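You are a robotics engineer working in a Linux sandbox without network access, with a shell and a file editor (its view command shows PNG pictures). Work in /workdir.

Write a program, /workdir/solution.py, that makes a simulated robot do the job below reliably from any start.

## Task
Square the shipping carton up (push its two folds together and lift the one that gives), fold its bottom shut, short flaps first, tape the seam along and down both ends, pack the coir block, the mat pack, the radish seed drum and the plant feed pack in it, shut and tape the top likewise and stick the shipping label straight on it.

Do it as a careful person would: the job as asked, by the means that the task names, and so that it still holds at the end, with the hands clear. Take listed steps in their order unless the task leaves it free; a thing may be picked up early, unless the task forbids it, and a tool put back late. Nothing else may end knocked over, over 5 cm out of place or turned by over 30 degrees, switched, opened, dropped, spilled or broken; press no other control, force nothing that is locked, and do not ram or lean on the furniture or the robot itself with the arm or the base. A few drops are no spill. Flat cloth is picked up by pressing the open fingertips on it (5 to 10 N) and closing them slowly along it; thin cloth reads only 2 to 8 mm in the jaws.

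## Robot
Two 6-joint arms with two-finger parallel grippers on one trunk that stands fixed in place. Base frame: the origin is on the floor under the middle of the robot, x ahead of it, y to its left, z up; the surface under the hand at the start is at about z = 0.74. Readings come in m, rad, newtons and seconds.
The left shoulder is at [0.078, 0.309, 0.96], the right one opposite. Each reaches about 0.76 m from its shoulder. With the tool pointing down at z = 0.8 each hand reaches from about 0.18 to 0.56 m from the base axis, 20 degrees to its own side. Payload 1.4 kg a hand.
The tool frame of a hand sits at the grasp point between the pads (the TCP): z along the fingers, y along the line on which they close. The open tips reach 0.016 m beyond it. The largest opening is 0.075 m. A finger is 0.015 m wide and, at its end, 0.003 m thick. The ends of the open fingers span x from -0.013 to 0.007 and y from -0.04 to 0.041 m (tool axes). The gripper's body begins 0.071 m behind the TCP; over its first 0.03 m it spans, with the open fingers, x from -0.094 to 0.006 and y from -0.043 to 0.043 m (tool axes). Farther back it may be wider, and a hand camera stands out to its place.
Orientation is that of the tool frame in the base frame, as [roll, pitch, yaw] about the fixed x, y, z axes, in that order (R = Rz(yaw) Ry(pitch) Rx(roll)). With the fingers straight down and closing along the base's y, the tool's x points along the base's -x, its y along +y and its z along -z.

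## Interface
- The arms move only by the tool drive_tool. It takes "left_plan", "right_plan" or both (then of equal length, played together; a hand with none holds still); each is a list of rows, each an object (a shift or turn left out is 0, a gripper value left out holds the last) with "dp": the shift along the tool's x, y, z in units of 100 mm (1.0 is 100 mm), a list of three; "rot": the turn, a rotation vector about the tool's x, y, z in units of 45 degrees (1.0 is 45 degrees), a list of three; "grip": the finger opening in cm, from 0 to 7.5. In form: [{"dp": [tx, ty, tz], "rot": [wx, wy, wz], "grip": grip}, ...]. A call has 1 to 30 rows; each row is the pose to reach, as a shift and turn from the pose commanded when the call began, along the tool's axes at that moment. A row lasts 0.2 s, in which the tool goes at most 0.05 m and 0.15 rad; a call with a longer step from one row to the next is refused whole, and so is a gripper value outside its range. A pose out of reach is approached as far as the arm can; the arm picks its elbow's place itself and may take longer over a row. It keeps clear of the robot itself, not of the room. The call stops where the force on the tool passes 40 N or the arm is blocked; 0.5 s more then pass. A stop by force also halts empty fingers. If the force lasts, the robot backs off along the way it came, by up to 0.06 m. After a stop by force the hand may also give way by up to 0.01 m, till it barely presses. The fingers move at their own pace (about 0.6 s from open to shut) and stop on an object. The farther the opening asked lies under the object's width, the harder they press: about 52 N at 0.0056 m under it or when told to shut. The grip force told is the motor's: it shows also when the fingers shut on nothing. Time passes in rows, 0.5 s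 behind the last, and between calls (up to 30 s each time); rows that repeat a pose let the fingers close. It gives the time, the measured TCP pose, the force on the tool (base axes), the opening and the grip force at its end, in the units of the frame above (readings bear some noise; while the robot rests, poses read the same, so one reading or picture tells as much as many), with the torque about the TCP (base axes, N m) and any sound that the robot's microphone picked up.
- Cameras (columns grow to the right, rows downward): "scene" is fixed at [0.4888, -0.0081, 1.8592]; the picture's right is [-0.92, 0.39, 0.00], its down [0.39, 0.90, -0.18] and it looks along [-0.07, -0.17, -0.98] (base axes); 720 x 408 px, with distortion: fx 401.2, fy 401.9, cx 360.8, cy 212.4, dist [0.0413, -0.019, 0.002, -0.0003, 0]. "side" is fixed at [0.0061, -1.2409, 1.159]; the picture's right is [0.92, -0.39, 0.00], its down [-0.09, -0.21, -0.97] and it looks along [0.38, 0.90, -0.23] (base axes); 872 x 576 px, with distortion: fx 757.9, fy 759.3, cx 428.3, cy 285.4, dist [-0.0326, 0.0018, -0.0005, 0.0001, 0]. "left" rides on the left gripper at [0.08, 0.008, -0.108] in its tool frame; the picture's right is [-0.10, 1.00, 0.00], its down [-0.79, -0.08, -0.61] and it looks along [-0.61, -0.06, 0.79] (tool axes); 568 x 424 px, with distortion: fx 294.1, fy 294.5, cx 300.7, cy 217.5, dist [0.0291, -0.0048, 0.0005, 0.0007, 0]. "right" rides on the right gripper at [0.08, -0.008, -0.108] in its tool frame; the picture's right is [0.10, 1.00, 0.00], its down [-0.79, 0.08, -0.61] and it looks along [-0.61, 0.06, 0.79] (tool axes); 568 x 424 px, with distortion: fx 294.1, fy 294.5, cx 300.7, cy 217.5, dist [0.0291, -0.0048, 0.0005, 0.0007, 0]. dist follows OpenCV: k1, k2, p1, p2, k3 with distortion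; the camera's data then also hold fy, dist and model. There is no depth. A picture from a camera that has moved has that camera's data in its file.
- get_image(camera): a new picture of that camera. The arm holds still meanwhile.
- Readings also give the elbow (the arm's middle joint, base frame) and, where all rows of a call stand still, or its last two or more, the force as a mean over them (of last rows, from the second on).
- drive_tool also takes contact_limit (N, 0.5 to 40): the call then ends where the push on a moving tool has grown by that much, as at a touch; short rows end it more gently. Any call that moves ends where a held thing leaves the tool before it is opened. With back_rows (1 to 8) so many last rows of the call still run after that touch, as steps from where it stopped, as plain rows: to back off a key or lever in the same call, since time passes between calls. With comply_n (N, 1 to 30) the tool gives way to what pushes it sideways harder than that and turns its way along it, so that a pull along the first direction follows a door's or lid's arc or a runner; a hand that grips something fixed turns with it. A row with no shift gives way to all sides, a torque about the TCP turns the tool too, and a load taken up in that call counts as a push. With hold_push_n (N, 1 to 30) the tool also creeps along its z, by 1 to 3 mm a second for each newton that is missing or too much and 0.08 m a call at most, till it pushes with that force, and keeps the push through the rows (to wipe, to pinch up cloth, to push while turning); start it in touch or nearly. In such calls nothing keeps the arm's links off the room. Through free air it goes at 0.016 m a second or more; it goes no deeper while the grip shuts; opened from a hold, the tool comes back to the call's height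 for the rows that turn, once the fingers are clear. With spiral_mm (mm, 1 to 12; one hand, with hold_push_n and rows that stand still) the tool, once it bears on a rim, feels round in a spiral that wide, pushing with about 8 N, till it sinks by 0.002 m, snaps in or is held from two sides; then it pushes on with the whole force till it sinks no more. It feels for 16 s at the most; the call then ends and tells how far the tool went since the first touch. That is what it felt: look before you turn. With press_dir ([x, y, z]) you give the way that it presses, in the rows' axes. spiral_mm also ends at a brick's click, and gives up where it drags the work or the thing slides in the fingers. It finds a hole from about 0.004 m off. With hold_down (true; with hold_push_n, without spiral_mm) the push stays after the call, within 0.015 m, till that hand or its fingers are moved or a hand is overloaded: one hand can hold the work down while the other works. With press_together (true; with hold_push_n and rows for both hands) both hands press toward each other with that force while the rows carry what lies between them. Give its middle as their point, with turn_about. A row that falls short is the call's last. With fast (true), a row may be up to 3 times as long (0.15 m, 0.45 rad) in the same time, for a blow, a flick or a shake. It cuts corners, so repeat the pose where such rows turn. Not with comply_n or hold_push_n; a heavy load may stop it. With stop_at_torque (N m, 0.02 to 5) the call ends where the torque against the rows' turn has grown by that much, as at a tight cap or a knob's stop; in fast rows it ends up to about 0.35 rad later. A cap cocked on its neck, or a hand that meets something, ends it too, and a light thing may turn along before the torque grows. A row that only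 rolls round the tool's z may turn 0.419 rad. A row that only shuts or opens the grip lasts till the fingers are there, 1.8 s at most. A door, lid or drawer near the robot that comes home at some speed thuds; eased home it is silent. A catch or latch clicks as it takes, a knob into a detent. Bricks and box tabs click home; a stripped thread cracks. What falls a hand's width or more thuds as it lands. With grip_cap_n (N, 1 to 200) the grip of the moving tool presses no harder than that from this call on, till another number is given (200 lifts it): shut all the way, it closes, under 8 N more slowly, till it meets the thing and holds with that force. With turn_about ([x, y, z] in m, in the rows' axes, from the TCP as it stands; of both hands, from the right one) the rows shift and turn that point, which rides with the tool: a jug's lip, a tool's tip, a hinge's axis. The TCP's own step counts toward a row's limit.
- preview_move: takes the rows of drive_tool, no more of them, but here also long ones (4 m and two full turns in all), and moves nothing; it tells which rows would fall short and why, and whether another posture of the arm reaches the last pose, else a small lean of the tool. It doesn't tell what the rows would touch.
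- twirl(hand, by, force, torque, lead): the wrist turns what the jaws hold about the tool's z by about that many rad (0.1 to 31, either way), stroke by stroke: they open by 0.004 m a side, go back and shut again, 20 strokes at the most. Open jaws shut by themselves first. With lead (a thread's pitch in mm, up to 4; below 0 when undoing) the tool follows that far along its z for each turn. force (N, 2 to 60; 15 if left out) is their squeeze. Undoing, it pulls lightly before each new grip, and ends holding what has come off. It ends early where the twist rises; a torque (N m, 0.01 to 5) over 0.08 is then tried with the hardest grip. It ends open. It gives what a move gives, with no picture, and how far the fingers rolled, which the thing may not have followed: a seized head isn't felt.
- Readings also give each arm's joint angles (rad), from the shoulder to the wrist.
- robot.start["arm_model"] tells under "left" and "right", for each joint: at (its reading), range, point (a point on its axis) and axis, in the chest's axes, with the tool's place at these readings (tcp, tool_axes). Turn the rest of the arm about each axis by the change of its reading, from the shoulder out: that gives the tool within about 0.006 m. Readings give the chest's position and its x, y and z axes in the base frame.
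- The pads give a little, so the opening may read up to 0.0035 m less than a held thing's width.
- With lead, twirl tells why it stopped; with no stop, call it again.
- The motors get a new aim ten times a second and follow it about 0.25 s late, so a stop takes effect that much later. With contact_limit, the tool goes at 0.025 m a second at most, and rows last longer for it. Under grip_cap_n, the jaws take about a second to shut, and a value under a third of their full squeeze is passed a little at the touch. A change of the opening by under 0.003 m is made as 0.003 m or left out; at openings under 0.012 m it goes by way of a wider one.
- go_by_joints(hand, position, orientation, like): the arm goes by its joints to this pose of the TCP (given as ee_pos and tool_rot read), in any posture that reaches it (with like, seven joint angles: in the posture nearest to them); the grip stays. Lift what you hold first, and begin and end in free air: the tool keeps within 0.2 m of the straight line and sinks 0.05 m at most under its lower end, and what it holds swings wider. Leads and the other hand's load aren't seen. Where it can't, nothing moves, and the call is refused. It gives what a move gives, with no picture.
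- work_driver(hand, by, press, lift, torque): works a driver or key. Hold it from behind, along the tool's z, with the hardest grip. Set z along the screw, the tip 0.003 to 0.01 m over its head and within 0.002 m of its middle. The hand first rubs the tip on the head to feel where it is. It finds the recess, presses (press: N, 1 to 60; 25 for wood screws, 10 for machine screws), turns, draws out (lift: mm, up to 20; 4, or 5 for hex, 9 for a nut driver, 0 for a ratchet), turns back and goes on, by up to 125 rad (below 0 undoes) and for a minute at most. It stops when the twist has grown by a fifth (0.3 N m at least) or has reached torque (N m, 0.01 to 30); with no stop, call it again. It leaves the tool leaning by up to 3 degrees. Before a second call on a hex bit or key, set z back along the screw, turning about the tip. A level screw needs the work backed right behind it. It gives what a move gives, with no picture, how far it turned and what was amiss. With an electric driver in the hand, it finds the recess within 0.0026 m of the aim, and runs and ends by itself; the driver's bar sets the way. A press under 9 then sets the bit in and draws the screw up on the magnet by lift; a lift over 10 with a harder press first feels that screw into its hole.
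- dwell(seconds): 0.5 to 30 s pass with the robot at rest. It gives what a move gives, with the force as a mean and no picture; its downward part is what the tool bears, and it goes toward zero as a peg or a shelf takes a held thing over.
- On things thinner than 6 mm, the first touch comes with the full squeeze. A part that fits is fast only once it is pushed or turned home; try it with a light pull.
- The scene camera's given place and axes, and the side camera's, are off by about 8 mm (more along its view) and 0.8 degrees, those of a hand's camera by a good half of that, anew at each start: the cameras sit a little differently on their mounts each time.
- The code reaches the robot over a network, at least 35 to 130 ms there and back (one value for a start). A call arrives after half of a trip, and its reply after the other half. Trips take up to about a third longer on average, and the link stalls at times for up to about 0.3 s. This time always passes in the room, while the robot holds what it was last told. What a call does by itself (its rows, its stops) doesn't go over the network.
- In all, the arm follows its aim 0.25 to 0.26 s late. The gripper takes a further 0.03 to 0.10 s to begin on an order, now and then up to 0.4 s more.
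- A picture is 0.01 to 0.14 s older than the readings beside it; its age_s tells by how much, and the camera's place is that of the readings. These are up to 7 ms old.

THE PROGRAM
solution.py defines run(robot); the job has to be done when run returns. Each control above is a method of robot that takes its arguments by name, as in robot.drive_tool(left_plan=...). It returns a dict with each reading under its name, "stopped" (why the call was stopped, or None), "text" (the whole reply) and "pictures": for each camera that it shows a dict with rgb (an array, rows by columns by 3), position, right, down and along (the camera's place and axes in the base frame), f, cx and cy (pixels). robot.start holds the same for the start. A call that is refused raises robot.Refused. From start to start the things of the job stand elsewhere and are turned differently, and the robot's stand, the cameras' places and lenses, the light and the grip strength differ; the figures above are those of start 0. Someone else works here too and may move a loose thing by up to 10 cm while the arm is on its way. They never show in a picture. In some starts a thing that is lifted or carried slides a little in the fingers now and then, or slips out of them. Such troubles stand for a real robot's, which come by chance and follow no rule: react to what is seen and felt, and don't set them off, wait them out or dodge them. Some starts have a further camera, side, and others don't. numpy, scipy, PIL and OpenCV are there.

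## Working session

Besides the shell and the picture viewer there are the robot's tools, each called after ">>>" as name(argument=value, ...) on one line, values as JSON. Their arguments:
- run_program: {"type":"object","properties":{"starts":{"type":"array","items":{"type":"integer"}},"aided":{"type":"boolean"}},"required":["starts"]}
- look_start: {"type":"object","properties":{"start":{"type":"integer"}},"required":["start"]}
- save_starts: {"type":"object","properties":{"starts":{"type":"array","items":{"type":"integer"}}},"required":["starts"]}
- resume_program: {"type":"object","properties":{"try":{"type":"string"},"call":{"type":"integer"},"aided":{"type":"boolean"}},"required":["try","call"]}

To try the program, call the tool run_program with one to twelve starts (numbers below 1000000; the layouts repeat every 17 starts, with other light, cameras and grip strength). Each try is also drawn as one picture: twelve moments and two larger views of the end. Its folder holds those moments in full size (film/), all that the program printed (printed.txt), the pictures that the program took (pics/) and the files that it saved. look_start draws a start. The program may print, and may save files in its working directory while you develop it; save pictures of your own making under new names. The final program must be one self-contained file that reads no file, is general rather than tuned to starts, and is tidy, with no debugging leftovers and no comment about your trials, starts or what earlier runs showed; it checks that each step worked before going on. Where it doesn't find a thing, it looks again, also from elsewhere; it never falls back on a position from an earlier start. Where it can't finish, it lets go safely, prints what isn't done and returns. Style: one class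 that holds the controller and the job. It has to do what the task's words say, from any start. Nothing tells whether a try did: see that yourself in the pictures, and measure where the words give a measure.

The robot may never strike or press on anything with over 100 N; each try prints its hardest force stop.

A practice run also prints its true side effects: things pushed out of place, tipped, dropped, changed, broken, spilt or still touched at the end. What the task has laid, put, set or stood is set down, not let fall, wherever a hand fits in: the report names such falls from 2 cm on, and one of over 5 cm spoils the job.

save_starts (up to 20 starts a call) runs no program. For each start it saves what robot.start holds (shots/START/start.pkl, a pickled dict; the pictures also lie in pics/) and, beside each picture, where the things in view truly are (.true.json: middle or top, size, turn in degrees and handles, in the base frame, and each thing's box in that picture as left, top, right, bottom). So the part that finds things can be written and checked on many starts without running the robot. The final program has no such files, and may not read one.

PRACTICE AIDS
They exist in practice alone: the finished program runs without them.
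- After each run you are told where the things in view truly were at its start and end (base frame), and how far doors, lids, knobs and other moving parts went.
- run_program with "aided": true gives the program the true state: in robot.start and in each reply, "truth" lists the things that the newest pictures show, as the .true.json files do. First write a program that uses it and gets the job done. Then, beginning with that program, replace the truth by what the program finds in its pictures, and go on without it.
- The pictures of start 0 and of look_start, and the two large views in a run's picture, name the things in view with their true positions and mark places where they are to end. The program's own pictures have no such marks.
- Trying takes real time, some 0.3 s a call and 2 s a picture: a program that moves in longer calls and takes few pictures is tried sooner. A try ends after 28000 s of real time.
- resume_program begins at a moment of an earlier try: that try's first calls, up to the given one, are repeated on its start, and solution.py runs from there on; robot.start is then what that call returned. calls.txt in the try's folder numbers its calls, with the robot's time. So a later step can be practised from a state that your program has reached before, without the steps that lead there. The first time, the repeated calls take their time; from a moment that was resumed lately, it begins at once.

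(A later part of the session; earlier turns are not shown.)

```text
truly, parts that move: shipping carton right wall turns from 90 (shut) to 0 (open) degrees: 2 at the start, 2 to 135 on the way, 90.5 at the end; shipping carton right bottom flap turns from 90 (shut) to 0 (open) degrees: -0 at the start, -0 to 155.5 on the way, 89.7 at the end; shipping carton right top flap turns from 90 (shut) to 0 (open) degrees: -0 at the start, -0.9 to 141.1 on the way, 90 at the end; shipping carton back wall turns from 90 (shut) to 0 (open) degrees: 178 at the start, 45 to 178 on the way, 89.5 at the end; shipping carton back bottom flap turns from 90 (shut) to 0 (open) degrees: 0 at the start, -4.8 to 90.6 on the way, 90 at the end; shipping carton back top flap turns from 90 (shut) to 0 (open) degrees: 0 at the start, -1.8 to 90.3 on the way, 90.3 at the end; shipping carton left bottom flap turns from 90 (shut) to 0 (open) degrees: 0 at the start, 0 to 151.4 on the way, 89.7 at the end; shipping carton front bottom flap turns from 90 (shut) to 0 (open) degrees: 0 at the start, -2 to 90.7 on the way, 90 at the end
While moving the mat pack aside: a move was cut short: stopped in row 6 (left hand): the held thing left the tool; the commanded pose is now the measured one.
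The carton is packed, taped and labelled.

start 182: the program ran to its end; ended at 689 s after 412 calls; force stops 0; side effects: none; picture: runs/116_start182/film.png
truly, at the start (base frame, m): shipping carton middle [0.415, -0.01, 0.746], turned -89.0 degrees; coir block middle [0.475, 0.163, 0.76], turned -179.0 degrees; shipping carton inside top [0.371, -0.011, 0.823], turned -89.0 degrees; mat pack middle [0.62, 0.005, 0.758], turned 102.0 degrees; radish seed drum middle [0.506, -0.35, 0.766], turned 34.0 degrees; plant feed pack middle [0.653, -0.276, 0.765], turned 137.0 degrees; shipping label middle [0.408, 0.3, 0.819], turned -89.0 degrees; shipping carton back bottom flap middle [0.33, -0.162, 0.755], turned to 0.0 degrees (shut 90.0, open 0.0); shipping carton right bottom flap middle [0.334, -0.192, 0.748], turned to -0.0 degrees (shut 90.0, open 0.0); shipping carton left bottom flap middle [0.33, 0.018, 0.752], turned to 0.0 degrees (shut 90.0, open 0.0); shipping carton back wall middle [0.419, -0.16, 0.755], turned to 178.0 degrees (shut 90.0, open 0.0); shipping carton right wall middle [0.419, -0.19, 0.748], turned to 2.0 degrees (shut 90.0, open 0.0); shipping carton left wall middle [0.415, 0.02, 0.752], turned to 2.0 degrees (shut 90.0, open 0.0); shipping carton front bottom flap middle [0.326, -0.012, 0.746], turned to 0.0 degrees (shut 90.0, open 0.0); label feeder middle [0.434, 0.3, 0.782], turned -89.0 degrees; shipping carton back top flap middle [0.507, -0.158, 0.755], turned to 0.0 degrees (shut 90.0, open 0.0)
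truly, at the end (base frame, m): coir block middle [0.475, 0.163, 0.76], turned -179.0 degrees; shipping carton inside top [0.371, -0.011, 0.823], turned -89.0 degrees; mat pack middle [0.62, 0.005, 0.758], turned 102.0 degrees; radish seed drum middle [0.506, -0.35, 0.766], turned 34.0 degrees; plant feed pack middle [0.653, -0.276, 0.765], turned 137.0 degrees; shipping label middle [0.408, 0.3, 0.819], turned -89.0 degrees; green tape gun middle [0.484, -0.471, 0.773], turned 5.0 degrees
truly, parts that move: shipping carton back bottom flap turns from 90 (shut) to 0 (open) degrees: 0 at the start, 0 to 0 on the way, 0 at the end; shipping carton right bottom flap turns from 90 (shut) to 0 (open) degrees: -0 at the start, -0 to -0 on the way, -0 at the end; shipping carton left bottom flap turns from 90 (shut) to 0 (open) degrees: 0 at the start, 0 to 0 on the way, 0 at the end; shipping carton back wall turns from 90 (shut) to 0 (open) degrees: 178 at the start, 178 to 178 on the way, 178 at the end; shipping carton right wall turns from 90 (shut) to 0 (open) degrees: 2 at the start, 2 to 2 on the way, 2 at the end; shipping carton left wall turns from 90 (shut) to 0 (open) degrees: 2 at the start, 2 to 2 on the way, 2 at the end; shipping carton front bottom flap turns from 90 (shut) to 0 (open) degrees: 0 at the start, 0 to 0 on the way, 0 at the end; shipping carton back top flap turns from 90 (shut) to 0 (open) degrees: 0 at the start, 0 to 0 on the way, 0 at the end
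While surveying the table: the feeder is nowhere to be seen.
While surveying the table: the feeder is nowhere to be seen.
While surveying the table: the feeder is nowhere to be seen.
Stopped, because surveying the table does not work. Not done: the bottom, packing the coir block, packing the mat pack, packing the radish seed drum, packing the plant feed pack, the top, the label.

start 183: the program ran to its end; ended at 1749 s after 946 calls; force stops 0; side effects: none; picture: runs/116_start183/film.png
truly, at the start (base frame, m): shipping carton middle [0.357, 0.069, 0.749], turned -65.0 degrees; coir block middle [0.573, 0.121, 0.764], turned 124.0 degrees; shipping carton inside top [0.317, 0.05, 0.826], turned -65.0 degrees; mat pack middle [0.624, 0.254, 0.762], turned -16.0 degrees; radish seed drum middle [0.411, -0.24, 0.77], turned 164.0 degrees; plant feed pack middle [0.562, -0.191, 0.769], turned -114.0 degrees; shipping label middle [0.405, 0.307, 0.823], turned -102.0 degrees; shipping carton left wall middle [0.344, 0.097, 0.756], turned to 2.0 degrees (shut 90.0, open 0.0); shipping carton left bottom flap middle [0.268, 0.06, 0.756], turned to 0.0 degrees (shut 90.0, open 0.0); shipping carton back bottom flap middle [0.341, -0.104, 0.759], turned to 0.0 degrees (shut 90.0, open 0.0); shipping carton left top flap middle [0.421, 0.133, 0.756], turned to 0.0 degrees (shut 90.0, open 0.0); shipping carton front bottom flap middle [0.277, 0.031, 0.749], turned to 0.0 degrees (shut 90.0, open 0.0); shipping carton right bottom flap middle [0.358, -0.13, 0.752], turned to -0.0 degrees (shut 90.0, open 0.0); shipping carton front top flap middle [0.437, 0.107, 0.749], turned to 0.0 degrees (shut 90.0, open 0.0); label feeder middle [0.43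, 0.301, 0.785], turned -102.0 degrees; shipping carton back wall middle [0.421, -0.066, 0.759], turned to 178.0 degrees (shut 90.0, open 0.0)
truly, at the end (base frame, m): shipping carton middle [0.388, -0.101, 0.8], turned 156.0 degrees; coir block middle [0.466, -0.074, 0.771], turned -114.0 degrees; shipping carton inside top [0.419, -0.03, 0.755], turned 156.0 degrees; mat pack middle [0.352, -0.011, 0.769], turned 68.0 degrees; radish seed drum middle [0.43, 0.008, 0.773], turned 0.0 degrees; plant feed pack middle [0.402, -0.066, 0.772], turned -114.0 degrees; shipping label middle [0.43, -0.012, 0.853], turned -114.0 degrees; green tape gun middle [0.37, -0.391, 0.777], turned -7.0 degrees
truly, parts that move: shipping carton left wall turns from 90 (shut) to 0 (open) degrees: 2 at the start, 2 to 135 on the way, 88.6 at the end; shipping carton left bottom flap turns from 90 (shut) to 0 (open) degrees: 0 at the start, 0 to 155 on the way, 89.7 at the end; shipping carton back bottom flap turns from 90 (shut) to 0 (open) degrees: 0 at the start, -9.6 to 90.4 on the way, 90 at the end; shipping carton left top flap turns from 90 (shut) to 0 (open) degrees: 0 at the start, -0.6 to 140.8 on the way, 90.2 at the end; shipping carton front bottom flap turns from 90 (shut) to 0 (open) degrees: 0 at the start, -2 to 90.5 on the way, 90 at the end; shipping carton right bottom flap turns from 90 (shut) to 0 (open) degrees: -0 at the start, -0 to 151.7 on the way, 89.7 at the end; shipping carton front top flap turns from 90 (shut) to 0 (open) degrees: 0 at the start, -5.6 to 90.4 on the way, 90.3 at the end; shipping carton back wall turns from 90 (shut) to 0 (open) degrees: 178 at the start, 45 to 178 on the way, 91.4 at the end
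The carton is packed, taped and labelled.

start 184: the program ran to its end; ended at 1274 s after 725 calls; force stops 0; side effects: none; picture: runs/116_start184/film.png
truly, at the start (base frame, m): shipping carton middle [0.437, -0.041, 0.746], turned -87.0 degrees; coir block middle [0.507, 0.211, 0.761], turned -125.0 degrees; shipping carton inside top [0.392, -0.043, 0.823], turned -87.0 degrees; mat pack middle [0.327, 0.182, 0.759], turned 13.0 degrees; radish seed drum middle [0.554, -0.322, 0.767], turned -87.0 degrees; plant feed pack middle [0.271, -0.253, 0.766], turned -43.0 degrees; shipping label middle [0.404, 0.372, 0.82], turned -101.0 degrees; shipping carton back bottom flap middle [0.355, -0.195, 0.755], turned to 0.0 degrees (shut 90.0, open 0.0); shipping carton right bottom flap middle [0.36, -0.224, 0.749], turned to -0.0 degrees (shut 90.0, open 0.0); shipping carton front bottom flap middle [0.348, -0.045, 0.746], turned to 0.0 degrees (shut 90.0, open 0.0); shipping carton left bottom flap middle [0.35, -0.015, 0.753], turned to 0.0 degrees (shut 90.0, open 0.0); shipping carton back wall middle [0.443, -0.191, 0.755], turned to 178.0 degrees (shut 90.0, open 0.0); shipping carton right wall middle [0.445, -0.221, 0.749], turned to 2.0 degrees (shut 90.0, open 0.0); shipping carton left wall middle [0.435, -0.011, 0.753], turned to 2.0 degrees (shut 90.0, open 0.0); label feeder middle [0.43, 0.367, 0.782], turned -101.0 degrees; shipping carton back top flap middle [0.532, -0.187, 0.755], turned to 0.0 degrees (shut 90.0, open 0.0)
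truly, at the end (base frame, m): shipping carton middle [0.387, -0.105, 0.797], turned 156.0 degrees; coir block middle [0.461, -0.087, 0.768], turned -114.0 degrees; shipping carton inside top [0.418, -0.035, 0.752], turned 156.0 degrees; mat pack middle [0.349, -0.025, 0.766], turned 66.0 degrees; radish seed drum middle [0.435, -0.012, 0.77], turned 176.0 degrees; plant feed pack middle [0.411, -0.07, 0.769], turned 157.0 degrees; shipping label middle [0.433, -0.016, 0.849], turned -114.0 degrees; green tape gun middle [0.365, -0.478, 0.774], turned 12.0 degrees; label feeder middle [0.43, 0.367, 0.782], turned -101.0 degrees
truly, parts that move: shipping carton back bottom flap turns from 90 (shut) to 0 (open) degrees: 0 at the start, -10.1 to 90.5 on the way, 90 at the end; shipping carton right bottom flap turns from 90 (shut) to 0 (open) degrees: -0 at the start, -0 to 152.2 on the way, 89.7 at the end; shipping carton front bottom flap turns from 90 (shut) to 0 (open) degrees: 0 at the start, -2.1 to 90.5 on the way, 90 at the end; shipping carton left bottom flap turns from 90 (shut) to 0 (open) degrees: 0 at the start, 0 to 153.1 on the way, 89.7 at the end; shipping carton back wall turns from 90 (shut) to 0 (open) degrees: 178 at the start, 45 to 178 on the way, 88.9 at the end; shipping carton right wall turns from 90 (shut) to 0 (open) degrees: 2 at the start, 2 to 135 on the way, 91.1 at the end; shipping carton left wall turns from 90 (shut) to 0 (open) degrees: 2 at the start, 2 to 135 on the way, 91.1 at the end; shipping carton back top flap turns from 90 (shut) to 0 (open) degrees: 0 at the start, -1.4 to 90.4 on the way, 90.3 at the end
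The carton is packed, taped and labelled.

start 185: the program ran to its end; ended at 1586 s after 806 calls; force stops 0; side effects: none; picture: runs/116_start185/film.png
truly, at the start (base frame, m): shipping carton middle [0.463, 0.052, 0.735], turned -71.0 degrees; coir block middle [0.679, 0.22, 0.749], turned 120.0 degrees; shipping carton inside top [0.421, 0.038, 0.811], turned -71.0 degrees; mat pack middle [0.56, 0.253, 0.747], turned 26.0 degrees; radish seed drum middle [0.702, 0.031, 0.755], turned -50.0 degrees; plant feed pack middle [0.73, -0.052, 0.754], turned 47.0 degrees; shipping label middle [0.32, 0.48, 0.808], turned -105.0 degrees; shipping carton front bottom flap middle [0.379, 0.023, 0.735], turned to 0.0 degrees (shut 90.0, open 0.0); shipping carton left bottom flap middle [0.373, 0.053, 0.741], turned to 0.0 degrees (shut 90.0, open 0.0); shipping carton back bottom flap middle [0.428, -0.118, 0.744], turned to 0.0 degrees (shut 90.0, open 0.0); shipping carton right bottom flap middle [0.441, -0.146, 0.737], turned to -0.0 degrees (shut 90.0, open 0.0); shipping carton left wall middle [0.453, 0.081, 0.741], turned to 2.0 degrees (shut 90.0, open 0.0); shipping carton back wall middle [0.512, -0.089, 0.744], turned to 178.0 degrees (shut 90.0, open 0.0); label feeder middle [0.346, 0.473, 0.77], turned -105.0 degrees; shipping carton right wall middle [0.522, -0.118, 0.737], turned to 2.0 degrees (shut 90.0, open 0.0); shipping carton left top flap middle [0.533, 0.109, 0.741], turned to 0.0 degrees (shut 90.0, open 0.0)
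truly, at the end (base frame, m): shipping carton middle [0.405, -0.104, 0.785], turned 156.0 degrees; coir block middle [0.487, -0.077, 0.756], turned -115.0 degrees; shipping carton inside top [0.436, -0.034, 0.741], turned 156.0 degrees; mat pack middle [0.365, -0.022, 0.754], turned 66.0 degrees; radish seed drum middle [0.446, -0.004, 0.758], turned -138.0 degrees; plant feed pack middle [0.422, -0.067, 0.757], turned -24.0 degrees; shipping label middle [0.445, -0.014, 0.838], turned -114.0 degrees; label feeder middle [0.346, 0.473, 0.77], turned -105.0 degrees
truly, parts that move: shipping carton front bottom flap turns from 90 (shut) to 0 (open) degrees: 0 at the start, -2 to 90.7 on the way, 90 at the end; shipping carton left bottom flap turns from 90 (shut) to 0 (open) degrees: 0 at the start, 0 to 154.2 on the way, 89.7 at the end; shipping carton back bottom flap turns from 90 (shut) to 0 (open) degrees: 0 at the start, -7.7 to 90.6 on the way, 90 at the end; shipping carton right bottom flap turns from 90 (shut) to 0 (open) degrees: -0 at the start, -0 to 151.4 on the way, 89.7 at the end; shipping carton left wall turns from 90 (shut) to 0 (open) degrees: 2 at the start, 2 to 135 on the way, 89.2 at the end; shipping carton back wall turns from 90 (shut) to 0 (open) degrees: 178 at the start, 45 to 178 on the way, 90.8 at the end; shipping carton right wall turns from 90 (shut) to 0 (open) degrees: 2 at the start, 2 to 135 on the way, 89.2 at the end; shipping carton left top flap turns from 90 (shut) to 0 (open) degrees: 0 at the start, -0.9 to 140.7 on the way, 90 at the end
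The carton is packed, taped and labelled.

start 186: the program ran to its end; ended at 1023 s after 513 calls; force stops 0; side effects: none; picture: runs/116_start186/film.png
truly, at the start (base frame, m): shipping carton middle [0.373, 0.052, 0.741], turned -93.0 degrees; coir block middle [0.603, 0.196, 0.755], turned -59.0 degrees; shipping carton inside top [0.329, 0.055, 0.818], turned -93.0 degrees; mat pack middle [0.315, 0.254, 0.753], turned -161.0 degrees; radish seed drum middle [0.562, 0.098, 0.761], turned 90.0 degrees; plant feed pack middle [0.514, -0.251, 0.76], turned 127.0 degrees; shipping label middle [0.488, 0.332, 0.814], turned -91.0 degrees; shipping carton back bottom flap middle [0.277, -0.093, 0.75], turned to 0.0 degrees (shut 90.0, open 0.0); shipping carton back wall middle [0.365, -0.097, 0.75], turned to 178.0 degrees (shut 90.0, open 0.0); shipping carton back top flap middle [0.454, -0.102, 0.75], turned to 0.0 degrees (shut 90.0, open 0.0); shipping carton front bottom flap middle [0.285, 0.057, 0.741], turned to 0.0 degrees (shut 90.0, open 0.0); shipping carton left bottom flap middle [0.29, 0.087, 0.748], turned to 0.0 degrees (shut 90.0, open 0.0); shipping carton left wall middle [0.375, 0.082, 0.748], turned to 2.0 degrees (shut 90.0, open 0.0); shipping carton front top flap middle [0.462, 0.048, 0.741], turned to 0.0 degrees (shut 90.0, open 0.0); shipping carton left top flap middle [0.46, 0.078, 0.748], turned to 0.0 degrees (shut 90.0, open 0.0); label feeder middle [0.514, 0.332, 0.777], turned -91.0 degrees
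truly, at the end (base frame, m): shipping carton middle [0.404, -0.103, 0.848], turned -103.0 degrees; coir block middle [0.603, 0.196, 0.755], turned -59.0 degrees; shipping carton inside top [0.465, -0.039, 0.845], turned -103.0 degrees; mat pack middle [0.315, 0.254, 0.753], turned -161.0 degrees; radish seed drum middle [0.396, 0.423, 0.761], turned 128.0 degrees; plant feed pack middle [0.427, -0.375, 0.76], turned 169.0 degrees; shipping label middle [0.488, 0.332, 0.814], turned -91.0 degrees
truly, parts that move: shipping carton back bottom flap turns from 90 (shut) to 0 (open) degrees: 0 at the start, -18.8 to 90.4 on the way, 90.4 at the end; shipping carton back wall turns from 90 (shut) to 0 (open) degrees: 178 at the start, 45 to 178 on the way, 88.2 at the end; shipping carton back top flap turns from 90 (shut) to 0 (open) degrees: 0 at the start, -0.6 to 2.7 on the way, 0.9 at the end; shipping carton front bottom flap turns from 90 (shut) to 0 (open) degrees: 0 at the start, -12.6 to 90.4 on the way, 90.3 at the end; shipping carton left bottom flap turns from 90 (shut) to 0 (open) degrees: 0 at the start, -2.6 to 153.7 on the way, 92.7 at the end; shipping carton left wall turns from 90 (shut) to 0 (open) degrees: 2 at the start, 2 to 135 on the way, 91.8 at the end; shipping carton front top flap turns from 90 (shut) to 0 (open) degrees: 0 at the start, -0.8 to 1.2 on the way, -0.5 at the end; shipping carton left top flap turns from 90 (shut) to 0 (open) degrees: 0 at the start, 0 to 0 on the way, 0 at the end
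While moving the coir block aside: the coir block is not where it was.
While folding the bottom's short flaps: a hand has lost its flap.
While opening the bottom: the carton has moved.
While looking at the carton: the carton is not to be made out.
While looking at the carton: the carton is not to be made out.
While looking at the carton: the carton is not to be made out.
Stopped, because looking at the carton does not work. Not done: packing the coir block, packing the mat pack, packing the radish seed drum, packing the plant feed pack, the top, the label.

start 187: the program ran to its end; ended at 1401 s after 769 calls; force stops 0; side effects: none; picture: runs/116_start187/film.png
truly, at the start (base frame, m): shipping carton middle [0.417, -0.068, 0.746], turned -89.0 degrees; coir block middle [0.435, 0.126, 0.76], turned -72.0 degrees; shipping carton inside top [0.373, -0.069, 0.822], turned -89.0 degrees; mat pack middle [0.63, 0.001, 0.758], turned -98.0 degrees; radish seed drum middle [0.63, -0.273, 0.766], turned -25.0 degrees; plant feed pack middle [0.45, -0.371, 0.765], turned -70.0 degrees; shipping label middle [0.535, 0.134, 0.819], turned -81.0 degrees; shipping carton back bottom flap middle [0.332, -0.22, 0.755], turned to 0.0 degrees (shut 90.0, open 0.0); shipping carton back wall middle [0.421, -0.218, 0.755], turned to 178.0 degrees (shut 90.0, open 0.0); shipping carton right bottom flap middle [0.337, -0.25, 0.748], turned to -0.0 degrees (shut 90.0, open 0.0); shipping carton right wall middle [0.422, -0.248, 0.748], turned to 2.0 degrees (shut 90.0, open 0.0); shipping carton front bottom flap middle [0.328, -0.07, 0.746], turned to 0.0 degrees (shut 90.0, open 0.0); shipping carton left bottom flap middle [0.332, -0.04,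 0.752], turned to 0.0 degrees (shut 90.0, open 0.0); shipping carton left wall middle [0.416, -0.038, 0.752], turned to 2.0 degrees (shut 90.0, open 0.0); shipping carton back top flap middle [0.51, -0.216, 0.755], turned to 0.0 degrees (shut 90.0, open 0.0); shipping carton right top flap middle [0.507, -0.246, 0.748], turned to -0.0 degrees (shut 90.0, open 0.0)
truly, at the end (base frame, m): shipping carton middle [0.377, -0.158, 0.796], turned 149.0 degrees; coir block middle [0.462, -0.143, 0.767], turned 57.0 degrees; shipping carton inside top [0.416, -0.092, 0.752], turned 149.0 degrees; mat pack middle [0.348, -0.076, 0.765], turned -119.0 degrees; radish seed drum middle [0.426, -0.068, 0.769], turned 19.0 degrees; plant feed pack middle [0.4, -0.126, 0.768], turned -121.0 degrees; shipping label middle [0.427, -0.083, 0.849], turned -121.0 degrees
truly, parts that move: shipping carton back bottom flap turns from 90 (shut) to 0 (open) degrees: 0 at the start, -7.5 to 90.6 on the way, 90 at the end; shipping carton back wall turns from 90 (shut) to 0 (open) degrees: 178 at the start, 45 to 178 on the way, 90.2 at the end; shipping carton right bottom flap turns from 90 (shut) to 0 (open) degrees: -0 at the start, -0 to 151.2 on the way, 89.7 at the end; shipping carton right wall turns from 90 (shut) to 0 (open) degrees: 2 at the start, 2 to 135 on the way, 89.8 at the end; shipping carton front bottom flap turns from 90 (shut) to 0 (open) degrees: 0 at the start, -2.5 to 90.6 on the way, 90 at the end; shipping carton left bottom flap turns from 90 (shut) to 0 (open) degrees: 0 at the start, 0 to 154.9 on the way, 89.7 at the end; shipping carton left wall turns from 90 (shut) to 0 (open) degrees: 2 at the start, 2 to 135 on the way, 89.8 at the end; shipping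 carton back top flap turns from 90 (shut) to 0 (open) degrees: 0 at the start, -1.4 to 90.4 on the way, 90.3 at the end
The carton is packed, taped and labelled.

start 188: the program ran to its end; ended at 1921 s after 975 calls; force stops 0; side effects: none; picture: runs/116_start188/film.png
truly, at the start (base frame, m): shipping carton middle [0.48, 0.073, 0.745], turned -76.0 degrees; coir block middle [0.695, 0.125, 0.759], turned 68.0 degrees; shipping carton inside top [0.437, 0.062, 0.821], turned -76.0 degrees; mat pack middle [0.532, 0.293, 0.757], turned -153.0 degrees; radish seed drum middle [0.747, -0.077, 0.765], turned -159.0 degrees; plant feed pack middle [0.726, -0.174, 0.764], turned -60.0 degrees; shipping label middle [0.405, 0.374, 0.818], turned -76.0 degrees; label feeder middle [0.43, 0.38, 0.78], turned -76.0 degrees; shipping carton left bottom flap middle [0.39, 0.081, 0.751], turned to 0.0 degrees (shut 90.0, open 0.0); shipping carton left wall middle [0.473, 0.102, 0.751], turned to 2.0 degrees (shut 90.0, open 0.0); shipping carton front bottom flap middle [0.394, 0.051, 0.745], turned to 0.0 degrees (shut 90.0, open 0.0); shipping carton left top flap middle [0.555, 0.123, 0.751], turned to 0.0 degrees (shut 90.0, open 0.0); shipping carton front top flap middle [0.566, 0.094, 0.745], turned to 0.0 degrees (shut 90.0, open 0.0); shipping carton back bottom flap middle [0.43, -0.094, 0.754], turned to 0.0 degrees (shut 90.0, open 0.0); shipping carton right bottom flap middle [0.441, -0.122, 0.747], turned to -0.0 degrees (shut 90.0, open 0.0); shipping carton back wall middle [0.516, -0.073, 0.754], turned to 178.0 degrees (shut 90.0, open 0.0)
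truly, at the end (base frame, m): shipping carton middle [0.39, -0.105, 0.795], turned 157.0 degrees; coir block middle [0.462, -0.08, 0.766], turned 69.0 degrees; shipping carton inside top [0.421, -0.034, 0.751], turned 157.0 degrees; mat pack middle [0.361, -0.017, 0.764], turned -112.0 degrees; radish seed drum middle [0.434, 0.0, 0.768], turned -72.0 degrees; plant feed pack middle [0.406, -0.069, 0.767], turned -114.0 degrees; shipping label middle [0.433, -0.014, 0.848], turned -113.0 degrees; label feeder middle [0.43, 0.38, 0.78], turned -76.0 degrees
truly, parts that move: shipping carton left bottom flap turns from 90 (shut) to 0 (open) degrees: 0 at the start, 0 to 155.5 on the way, 89.7 at the end; shipping carton left wall turns from 90 (shut) to 0 (open) degrees: 2 at the start, 2 to 135 on the way, 88.7 at the end; shipping carton front bottom flap turns from 90 (shut) to 0 (open) degrees: 0 at the start, -2.1 to 90.7 on the way, 90 at the end; shipping carton left top flap turns from 90 (shut) to 0 (open) degrees: 0 at the start, -0.2 to 140.8 on the way, 90 at the end; shipping carton front top flap turns from 90 (shut) to 0 (open) degrees: 0 at the start, -5.8 to 90.4 on the way, 90.3 at the end; shipping carton back bottom flap turns from 90 (shut) to 0 (open) degrees: 0 at the start, -10.6 to 90.6 on the way, 90 at the end; shipping carton right bottom flap turns from 90 (shut) to 0 (open) degrees: -0 at the start, -0 to 152.8 on the way, 89.7 at the end; shipping carton back wall turns from 90 (shut) to 0 (open) degrees: 178 at the start, 45 to 178 on the way, 91.3 at the end
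While moving the coir block aside: the coir block is not where it was.
While moving the plant feed pack aside: no pose of the right hand reaches there.
While packing the mat pack: a move was cut short: stopped in row 6 (left hand): the held thing left the tool; the commanded pose is now the measured one.
The carton is packed, taped and labelled.

start 189: the program ran to its end; ended at 1619 s after 850 calls; force stops 0; side effects: none; picture: runs/116_start189/film.png
truly, at the start (base frame, m): shipping carton middle [0.337, -0.026, 0.736], turned -2.0 degrees; coir block middle [0.609, 0.208, 0.751], turned 57.0 degrees; shipping carton inside top [0.336, -0.07, 0.813], turned -2.0 degrees; mat pack middle [0.283, 0.182, 0.749], turned -163.0 degrees; radish seed drum middle [0.487, -0.256, 0.757], turned 141.0 degrees; plant feed pack middle [0.28, -0.238, 0.756], turned -122.0 degrees; shipping label middle [0.407, 0.359, 0.81], turned -80.0 degrees; shipping carton left top flap middle [0.31, 0.06, 0.743], turned to 0.0 degrees (shut 90.0, open 0.0); shipping carton front top flap middle [0.34, 0.063, 0.736], turned to 0.0 degrees (shut 90.0, open 0.0); shipping carton front bottom flap middle [0.334, -0.114, 0.736], turned to 0.0 degrees (shut 90.0, open 0.0); shipping carton left bottom flap middle [0.304, -0.109, 0.743], turned to 0.0 degrees (shut 90.0, open 0.0); shipping carton left wall middle [0.307, -0.025, 0.743], turned to 2.0 degrees (shut 90.0, open 0.0); shipping carton back bottom flap middle [0.484, -0.12, 0.746], turned to 0.0 degrees (shut 90.0, open 0.0); shipping carton right bottom flap middle [0.514, -0.117, 0.739], turned to -0.0 degrees (shut 90.0, open 0.0); shipping carton back top flap middle [0.49, 0.058, 0.746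], turned to 0.0 degrees (shut 90.0, open 0.0); shipping carton back wall middle [0.487, -0.031, 0.746], turned to 178.0 degrees (shut 90.0, open 0.0)
truly, at the end (base frame, m): shipping carton middle [0.405, -0.104, 0.787], turned 156.0 degrees; coir block middle [0.487, -0.078, 0.758], turned 69.0 degrees; shipping carton inside top [0.436, -0.034, 0.742], turned 156.0 degrees; mat pack middle [0.369, -0.021, 0.756], turned -113.0 degrees; radish seed drum middle [0.447, -0.006, 0.76], turned -9.0 degrees; plant feed pack middle [0.423, -0.068, 0.758], turned -118.0 degrees; shipping label middle [0.447, -0.016, 0.84], turned -114.0 degrees; green tape gun middle [0.437, -0.471, 0.764], turned -4.0 degrees; label feeder middle [0.432, 0.364, 0.772], turned -80.0 degrees
truly, parts that move: shipping carton left top flap turns from 90 (shut) to 0 (open) degrees: 0 at the start, -0.6 to 140.7 on the way, 90.1 at the end; shipping carton front top flap turns from 90 (shut) to 0 (open) degrees: 0 at the start, -4.3 to 90.4 on the way, 90.3 at the end; shipping carton front bottom flap turns from 90 (shut) to 0 (open) degrees: 0 at the start, -2 to 90.8 on the way, 90 at the end; shipping carton left bottom flap turns from 90 (shut) to 0 (open) degrees: 0 at the start, 0 to 152.6 on the way, 89.7 at the end; shipping carton left wall turns from 90 (shut) to 0 (open) degrees: 2 at the start, 2 to 135 on the way, 90 at the end; shipping carton back bottom flap turns from 90 (shut) to 0 (open) degrees: 0 at the start, -7.1 to 90.7 on the way, 90 at the end; shipping carton right bottom flap turns from 90 (shut) to 0 (open) degrees: -0 at the start, -0.1 to 150.9 on the way, 89.7 at the end; shipping carton back top flap turns from 90 (shut) to 0 (open) degrees: 0 at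 the start, -1.3 to 90.4 on the way, 90.3 at the end
While packing the plant feed pack: the plant feed pack is not in the fingers.
The carton is packed, taped and labelled.
```

View /workdir/runs/116_start182/film.png

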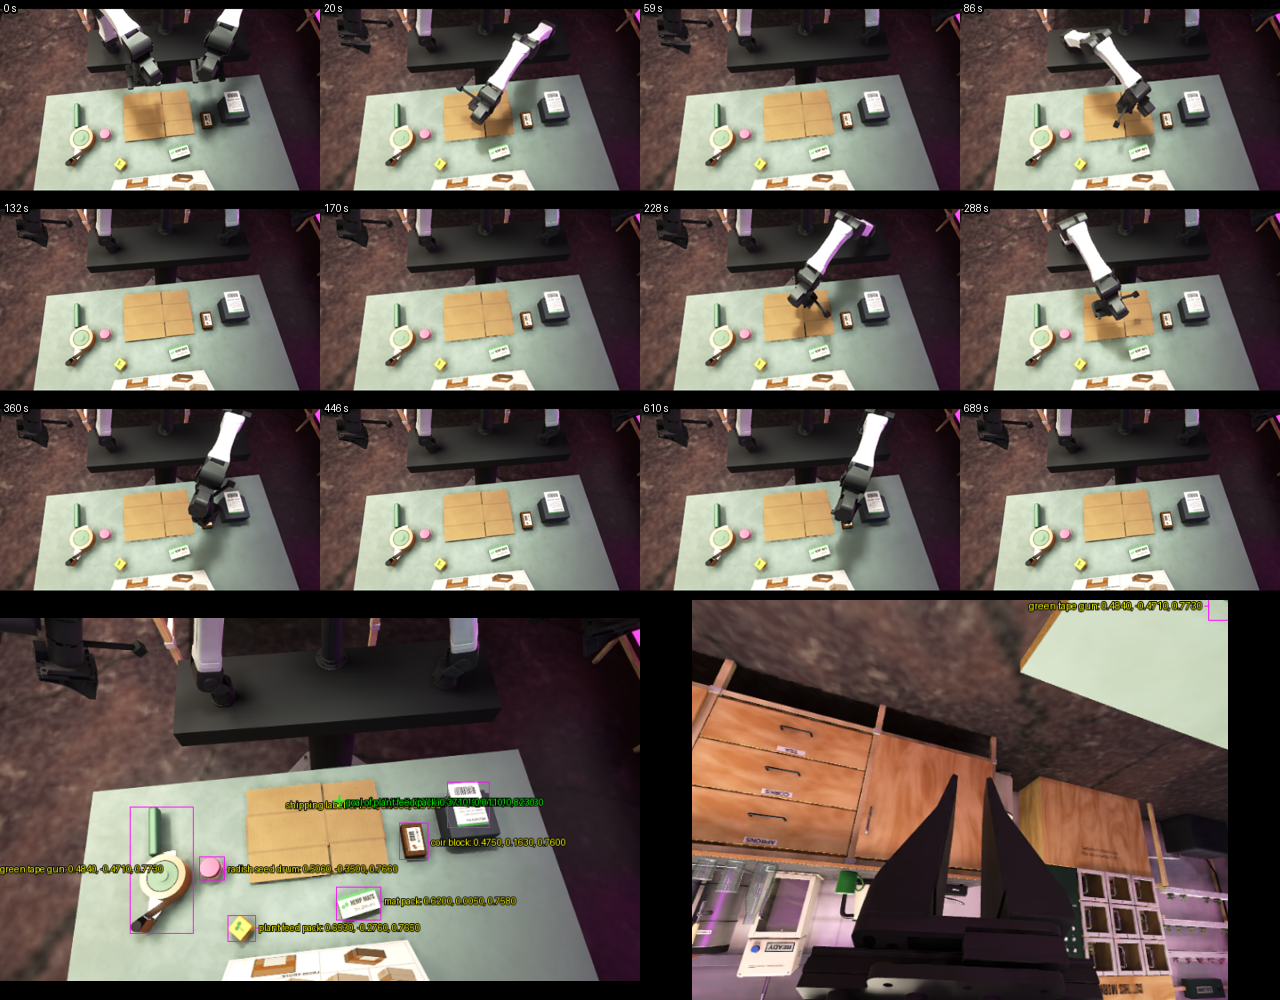

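View /workdir/runs/116_start186/film.png

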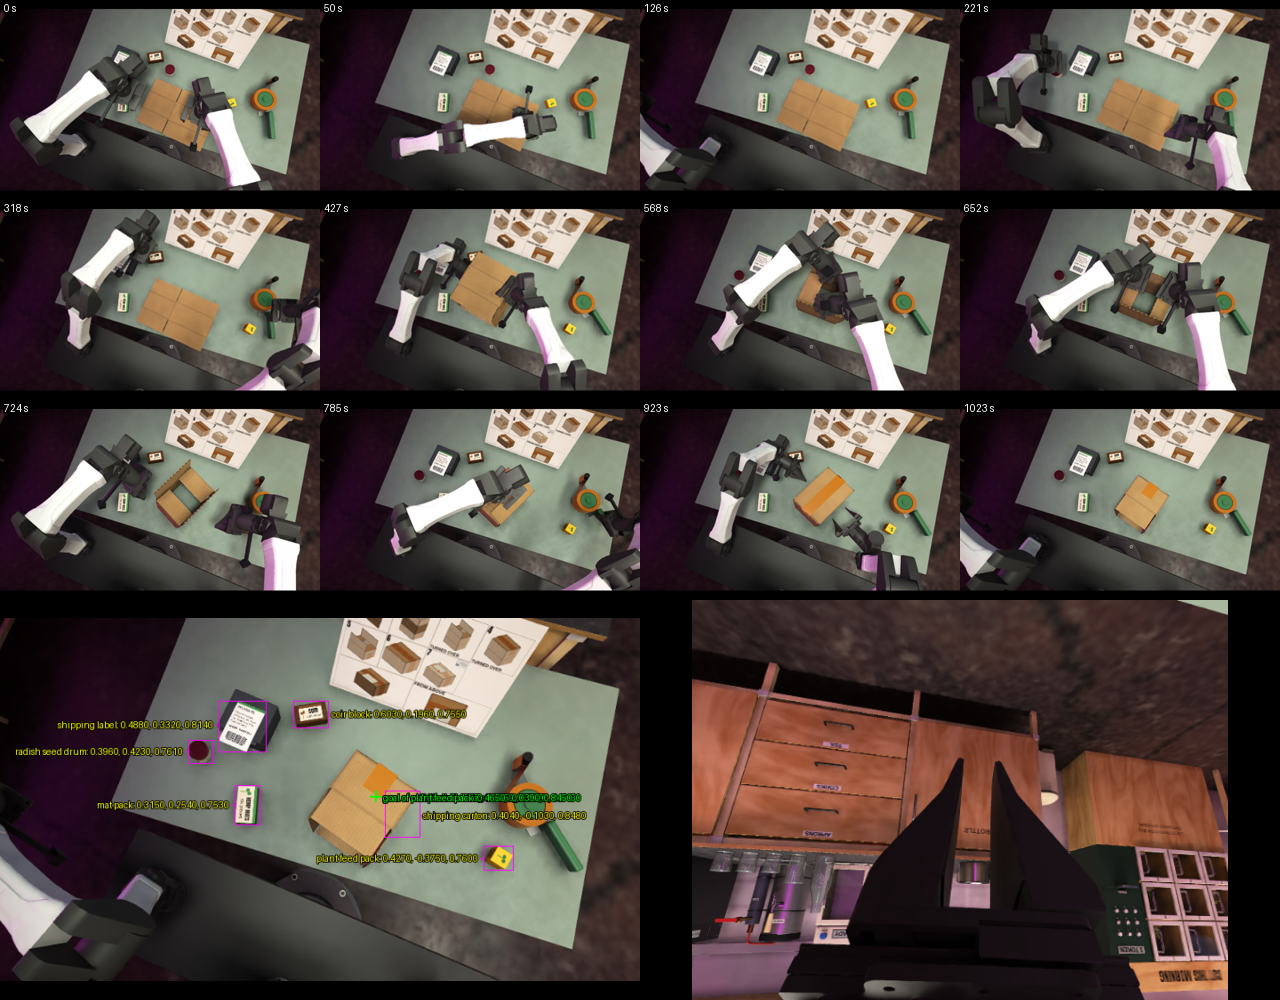

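```bash
cd /workdir && cp -r src old/src116 && cp solution.py old/final116.py; ls runs/116_start182 runs/116_start182/pics | head -40; ls runs/116_start186/pics | wc -l; cat off.py; wc -l src/*
```

```text
runs/116_start182:
calls.txt
film
film.png
pics
printed.txt
solution.py

runs/116_start182/pics:
000_left.json
000_left.png
000_right.json
000_right.png
000_scene.json
000_scene.png
000_side.json
000_side.png
004_scene.json
004_scene.png
008_left.json
008_left.png
011_left.json
011_left.png
015_left.json
015_left.png
018_left.json
018_left.png
022_left.json
022_left.png
026_left.json
026_left.png
029_left.json
029_left.png
033_left.json
033_left.png
036_left.json
036_left.png
040_left.json
040_left.png
043_left.json
254
"""offline helpers: from off import *"""
import glob,os,json,sys
os.chdir('/workdir')
exec(compile(''.join(open(f).read() for f in sorted(glob.glob('src/[0-8]*.py')))+open('dev.py').read(),'/workdir/lib.py','exec'))
os.system('rm -f v/a.png; cat src/[0-8]*.py dev.py > lib.py')
np.set_printoptions(precision=3,suppress=True,linewidth=200)
def log(*a): QUIET or print(*[np.round(x,3).tolist() if isinstance(x,(np.ndarray,float)) else x for x in a])
def load(f):
    v,st=pickle.loads(zlib.decompress(open(f,'rb').read())); s=Packer.__new__(Packer); vars(s).update(st)
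    for a in s.arms.values(): a.error=np.r_[a.error,0][:13]
    v.open=v.open.astype(np.float32); v.tints=relative_tints(v,s.table_z); v.maps={}; v.nearness=0*v.open; up(s); v.warmth=warmth(v.rgb); s.rehearsal=None
    return s,v
def views(d,cam=''): return sorted(glob.glob(f'runs/{d}/view*{cam}.pk'))
def shot(n):
    return Packer(Record(start=pickle.load(open(f'shots/{n}/start.pkl','rb'))))
def truth(n): return {t['name']:t for f in glob.glob(f'shots/{n}/pics/*.true.json') for t in json.load(open(f))['things']}
def mont(ims,cols,w,out='v/a.png'):
    ims=[cv2.resize(i,(w,int(i.shape[0]*w/i.shape[1])),interpolation=cv2.INTER_AREA if w<i.shape[1] else cv2.INTER_CUBIC) for i in ims]; h=max(i.shape[0] for i in ims)
    ims=[np.pad(i,((0,h-i.shape[0]),(0,0),(0,0))) for i in ims]; ims+=[ims[0]*0]*(-len(ims)%cols)
    cv2.imwrite(out,np.vstack([np.hstack(ims[i:i+cols]) for i in range(0,len(ims),cols)])[...,::-1])
def masked(v):
    im=v.rgb.copy(); cv2.drawContours(im,cv2.findContours(v.open.astype(np.uint8),cv2.RETR_LIST,cv2.CHAIN_APPROX_NONE)[0],-1,(0,255,255),1); return im
def dots(im,P,col=(255,0,0),r=1):
    for p in np.reshape(P,(-1,2)): cv2.circle(im,np.round(p*16).astype(int).tolist(),int(r*16),col,-1,cv2.LINE_AA,4)
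    return im
def text(im,t): cv2.putText(im,str(t),(4,22),0,0.7,(255,255,0),2); return im
def scene(n):
    """a Dev controller for a layout, filled from truth, arms stowed"""
    s=shot(n); s.__class__=Dev; T={k.replace('shipping carton ',''):t for k,t in truth(n).items()}
    s.robot=Record(T=T,fake=True); s.things={k:true_thing(T,k) for k in LOOKS if true_thing(T,k)}; s.table_z=min(t['foot_top_z'][0] for t in T.values() if 'foot_top_z' in t)
    for h in SIDE: s.arms[h].q=vec(-75*DEG,-.35,2,.9,np.pi/2,0)
    return s
SCENES=pickle.load(open('scenes.pk','rb'))
def full(n):
    s=shot(n); s.table_z,th=SCENES[n]; s.things=dict(th); s.table=s.things.pop('table')
    for h in SIDE: s.arms[h].q=vec(-75*DEG,-.35,2,.9,np.pi/2,0)
    return s
def mark(r,n):
    _,name,st,T=pickle.loads(zlib.decompress(open(glob.glob(f'runs/{r}*/mark_{n}.pk')[0],'rb').read())); s=Packer.__new__(Packer); vars(s).update(st); s.T=T; up(s); return s
def marks(r):
    import re
    return sorted(int(re.findall(r'mark_(\d+)',f)[0]) for f in glob.glob(f'runs/{r}/mark_*.pk'))
def up(s):
    for k,t in s.things.items(): t.size=getattr(t,'size',GOODS.get(k))
    if isinstance(s.packed,set): s.packed={}
    s.fallen=getattr(s,'fallen',set()); s.moved=set(getattr(s,"moved",set()))
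def drymark(n,text,k=0):
    b=[x for x in open(f'/tmp/dry/{n}/log.txt').read().split('\n== ')[1:] if text in x][k]
    _,name,st,T=pickle.loads(zlib.decompress(open(f'/tmp/dry/{n}/mark_{b.split()[0]}.pk','rb').read())); s=Packer.__new__(Packer); vars(s).update(st); up(s); return s
   218 src/00_geometry.py
    85 src/10_shapes.py
   135 src/20_vision.py
   164 src/25_looks.py
   358 src/30_control.py
   122 src/40_look.py
   225 src/50_find.py
   305 src/60_carton.py
   211 src/70_tape.py
   234 src/75_goods.py
   103 src/78_label.py
   193 src/80_job.py
     4 src/90_run.py
  2357 total
```

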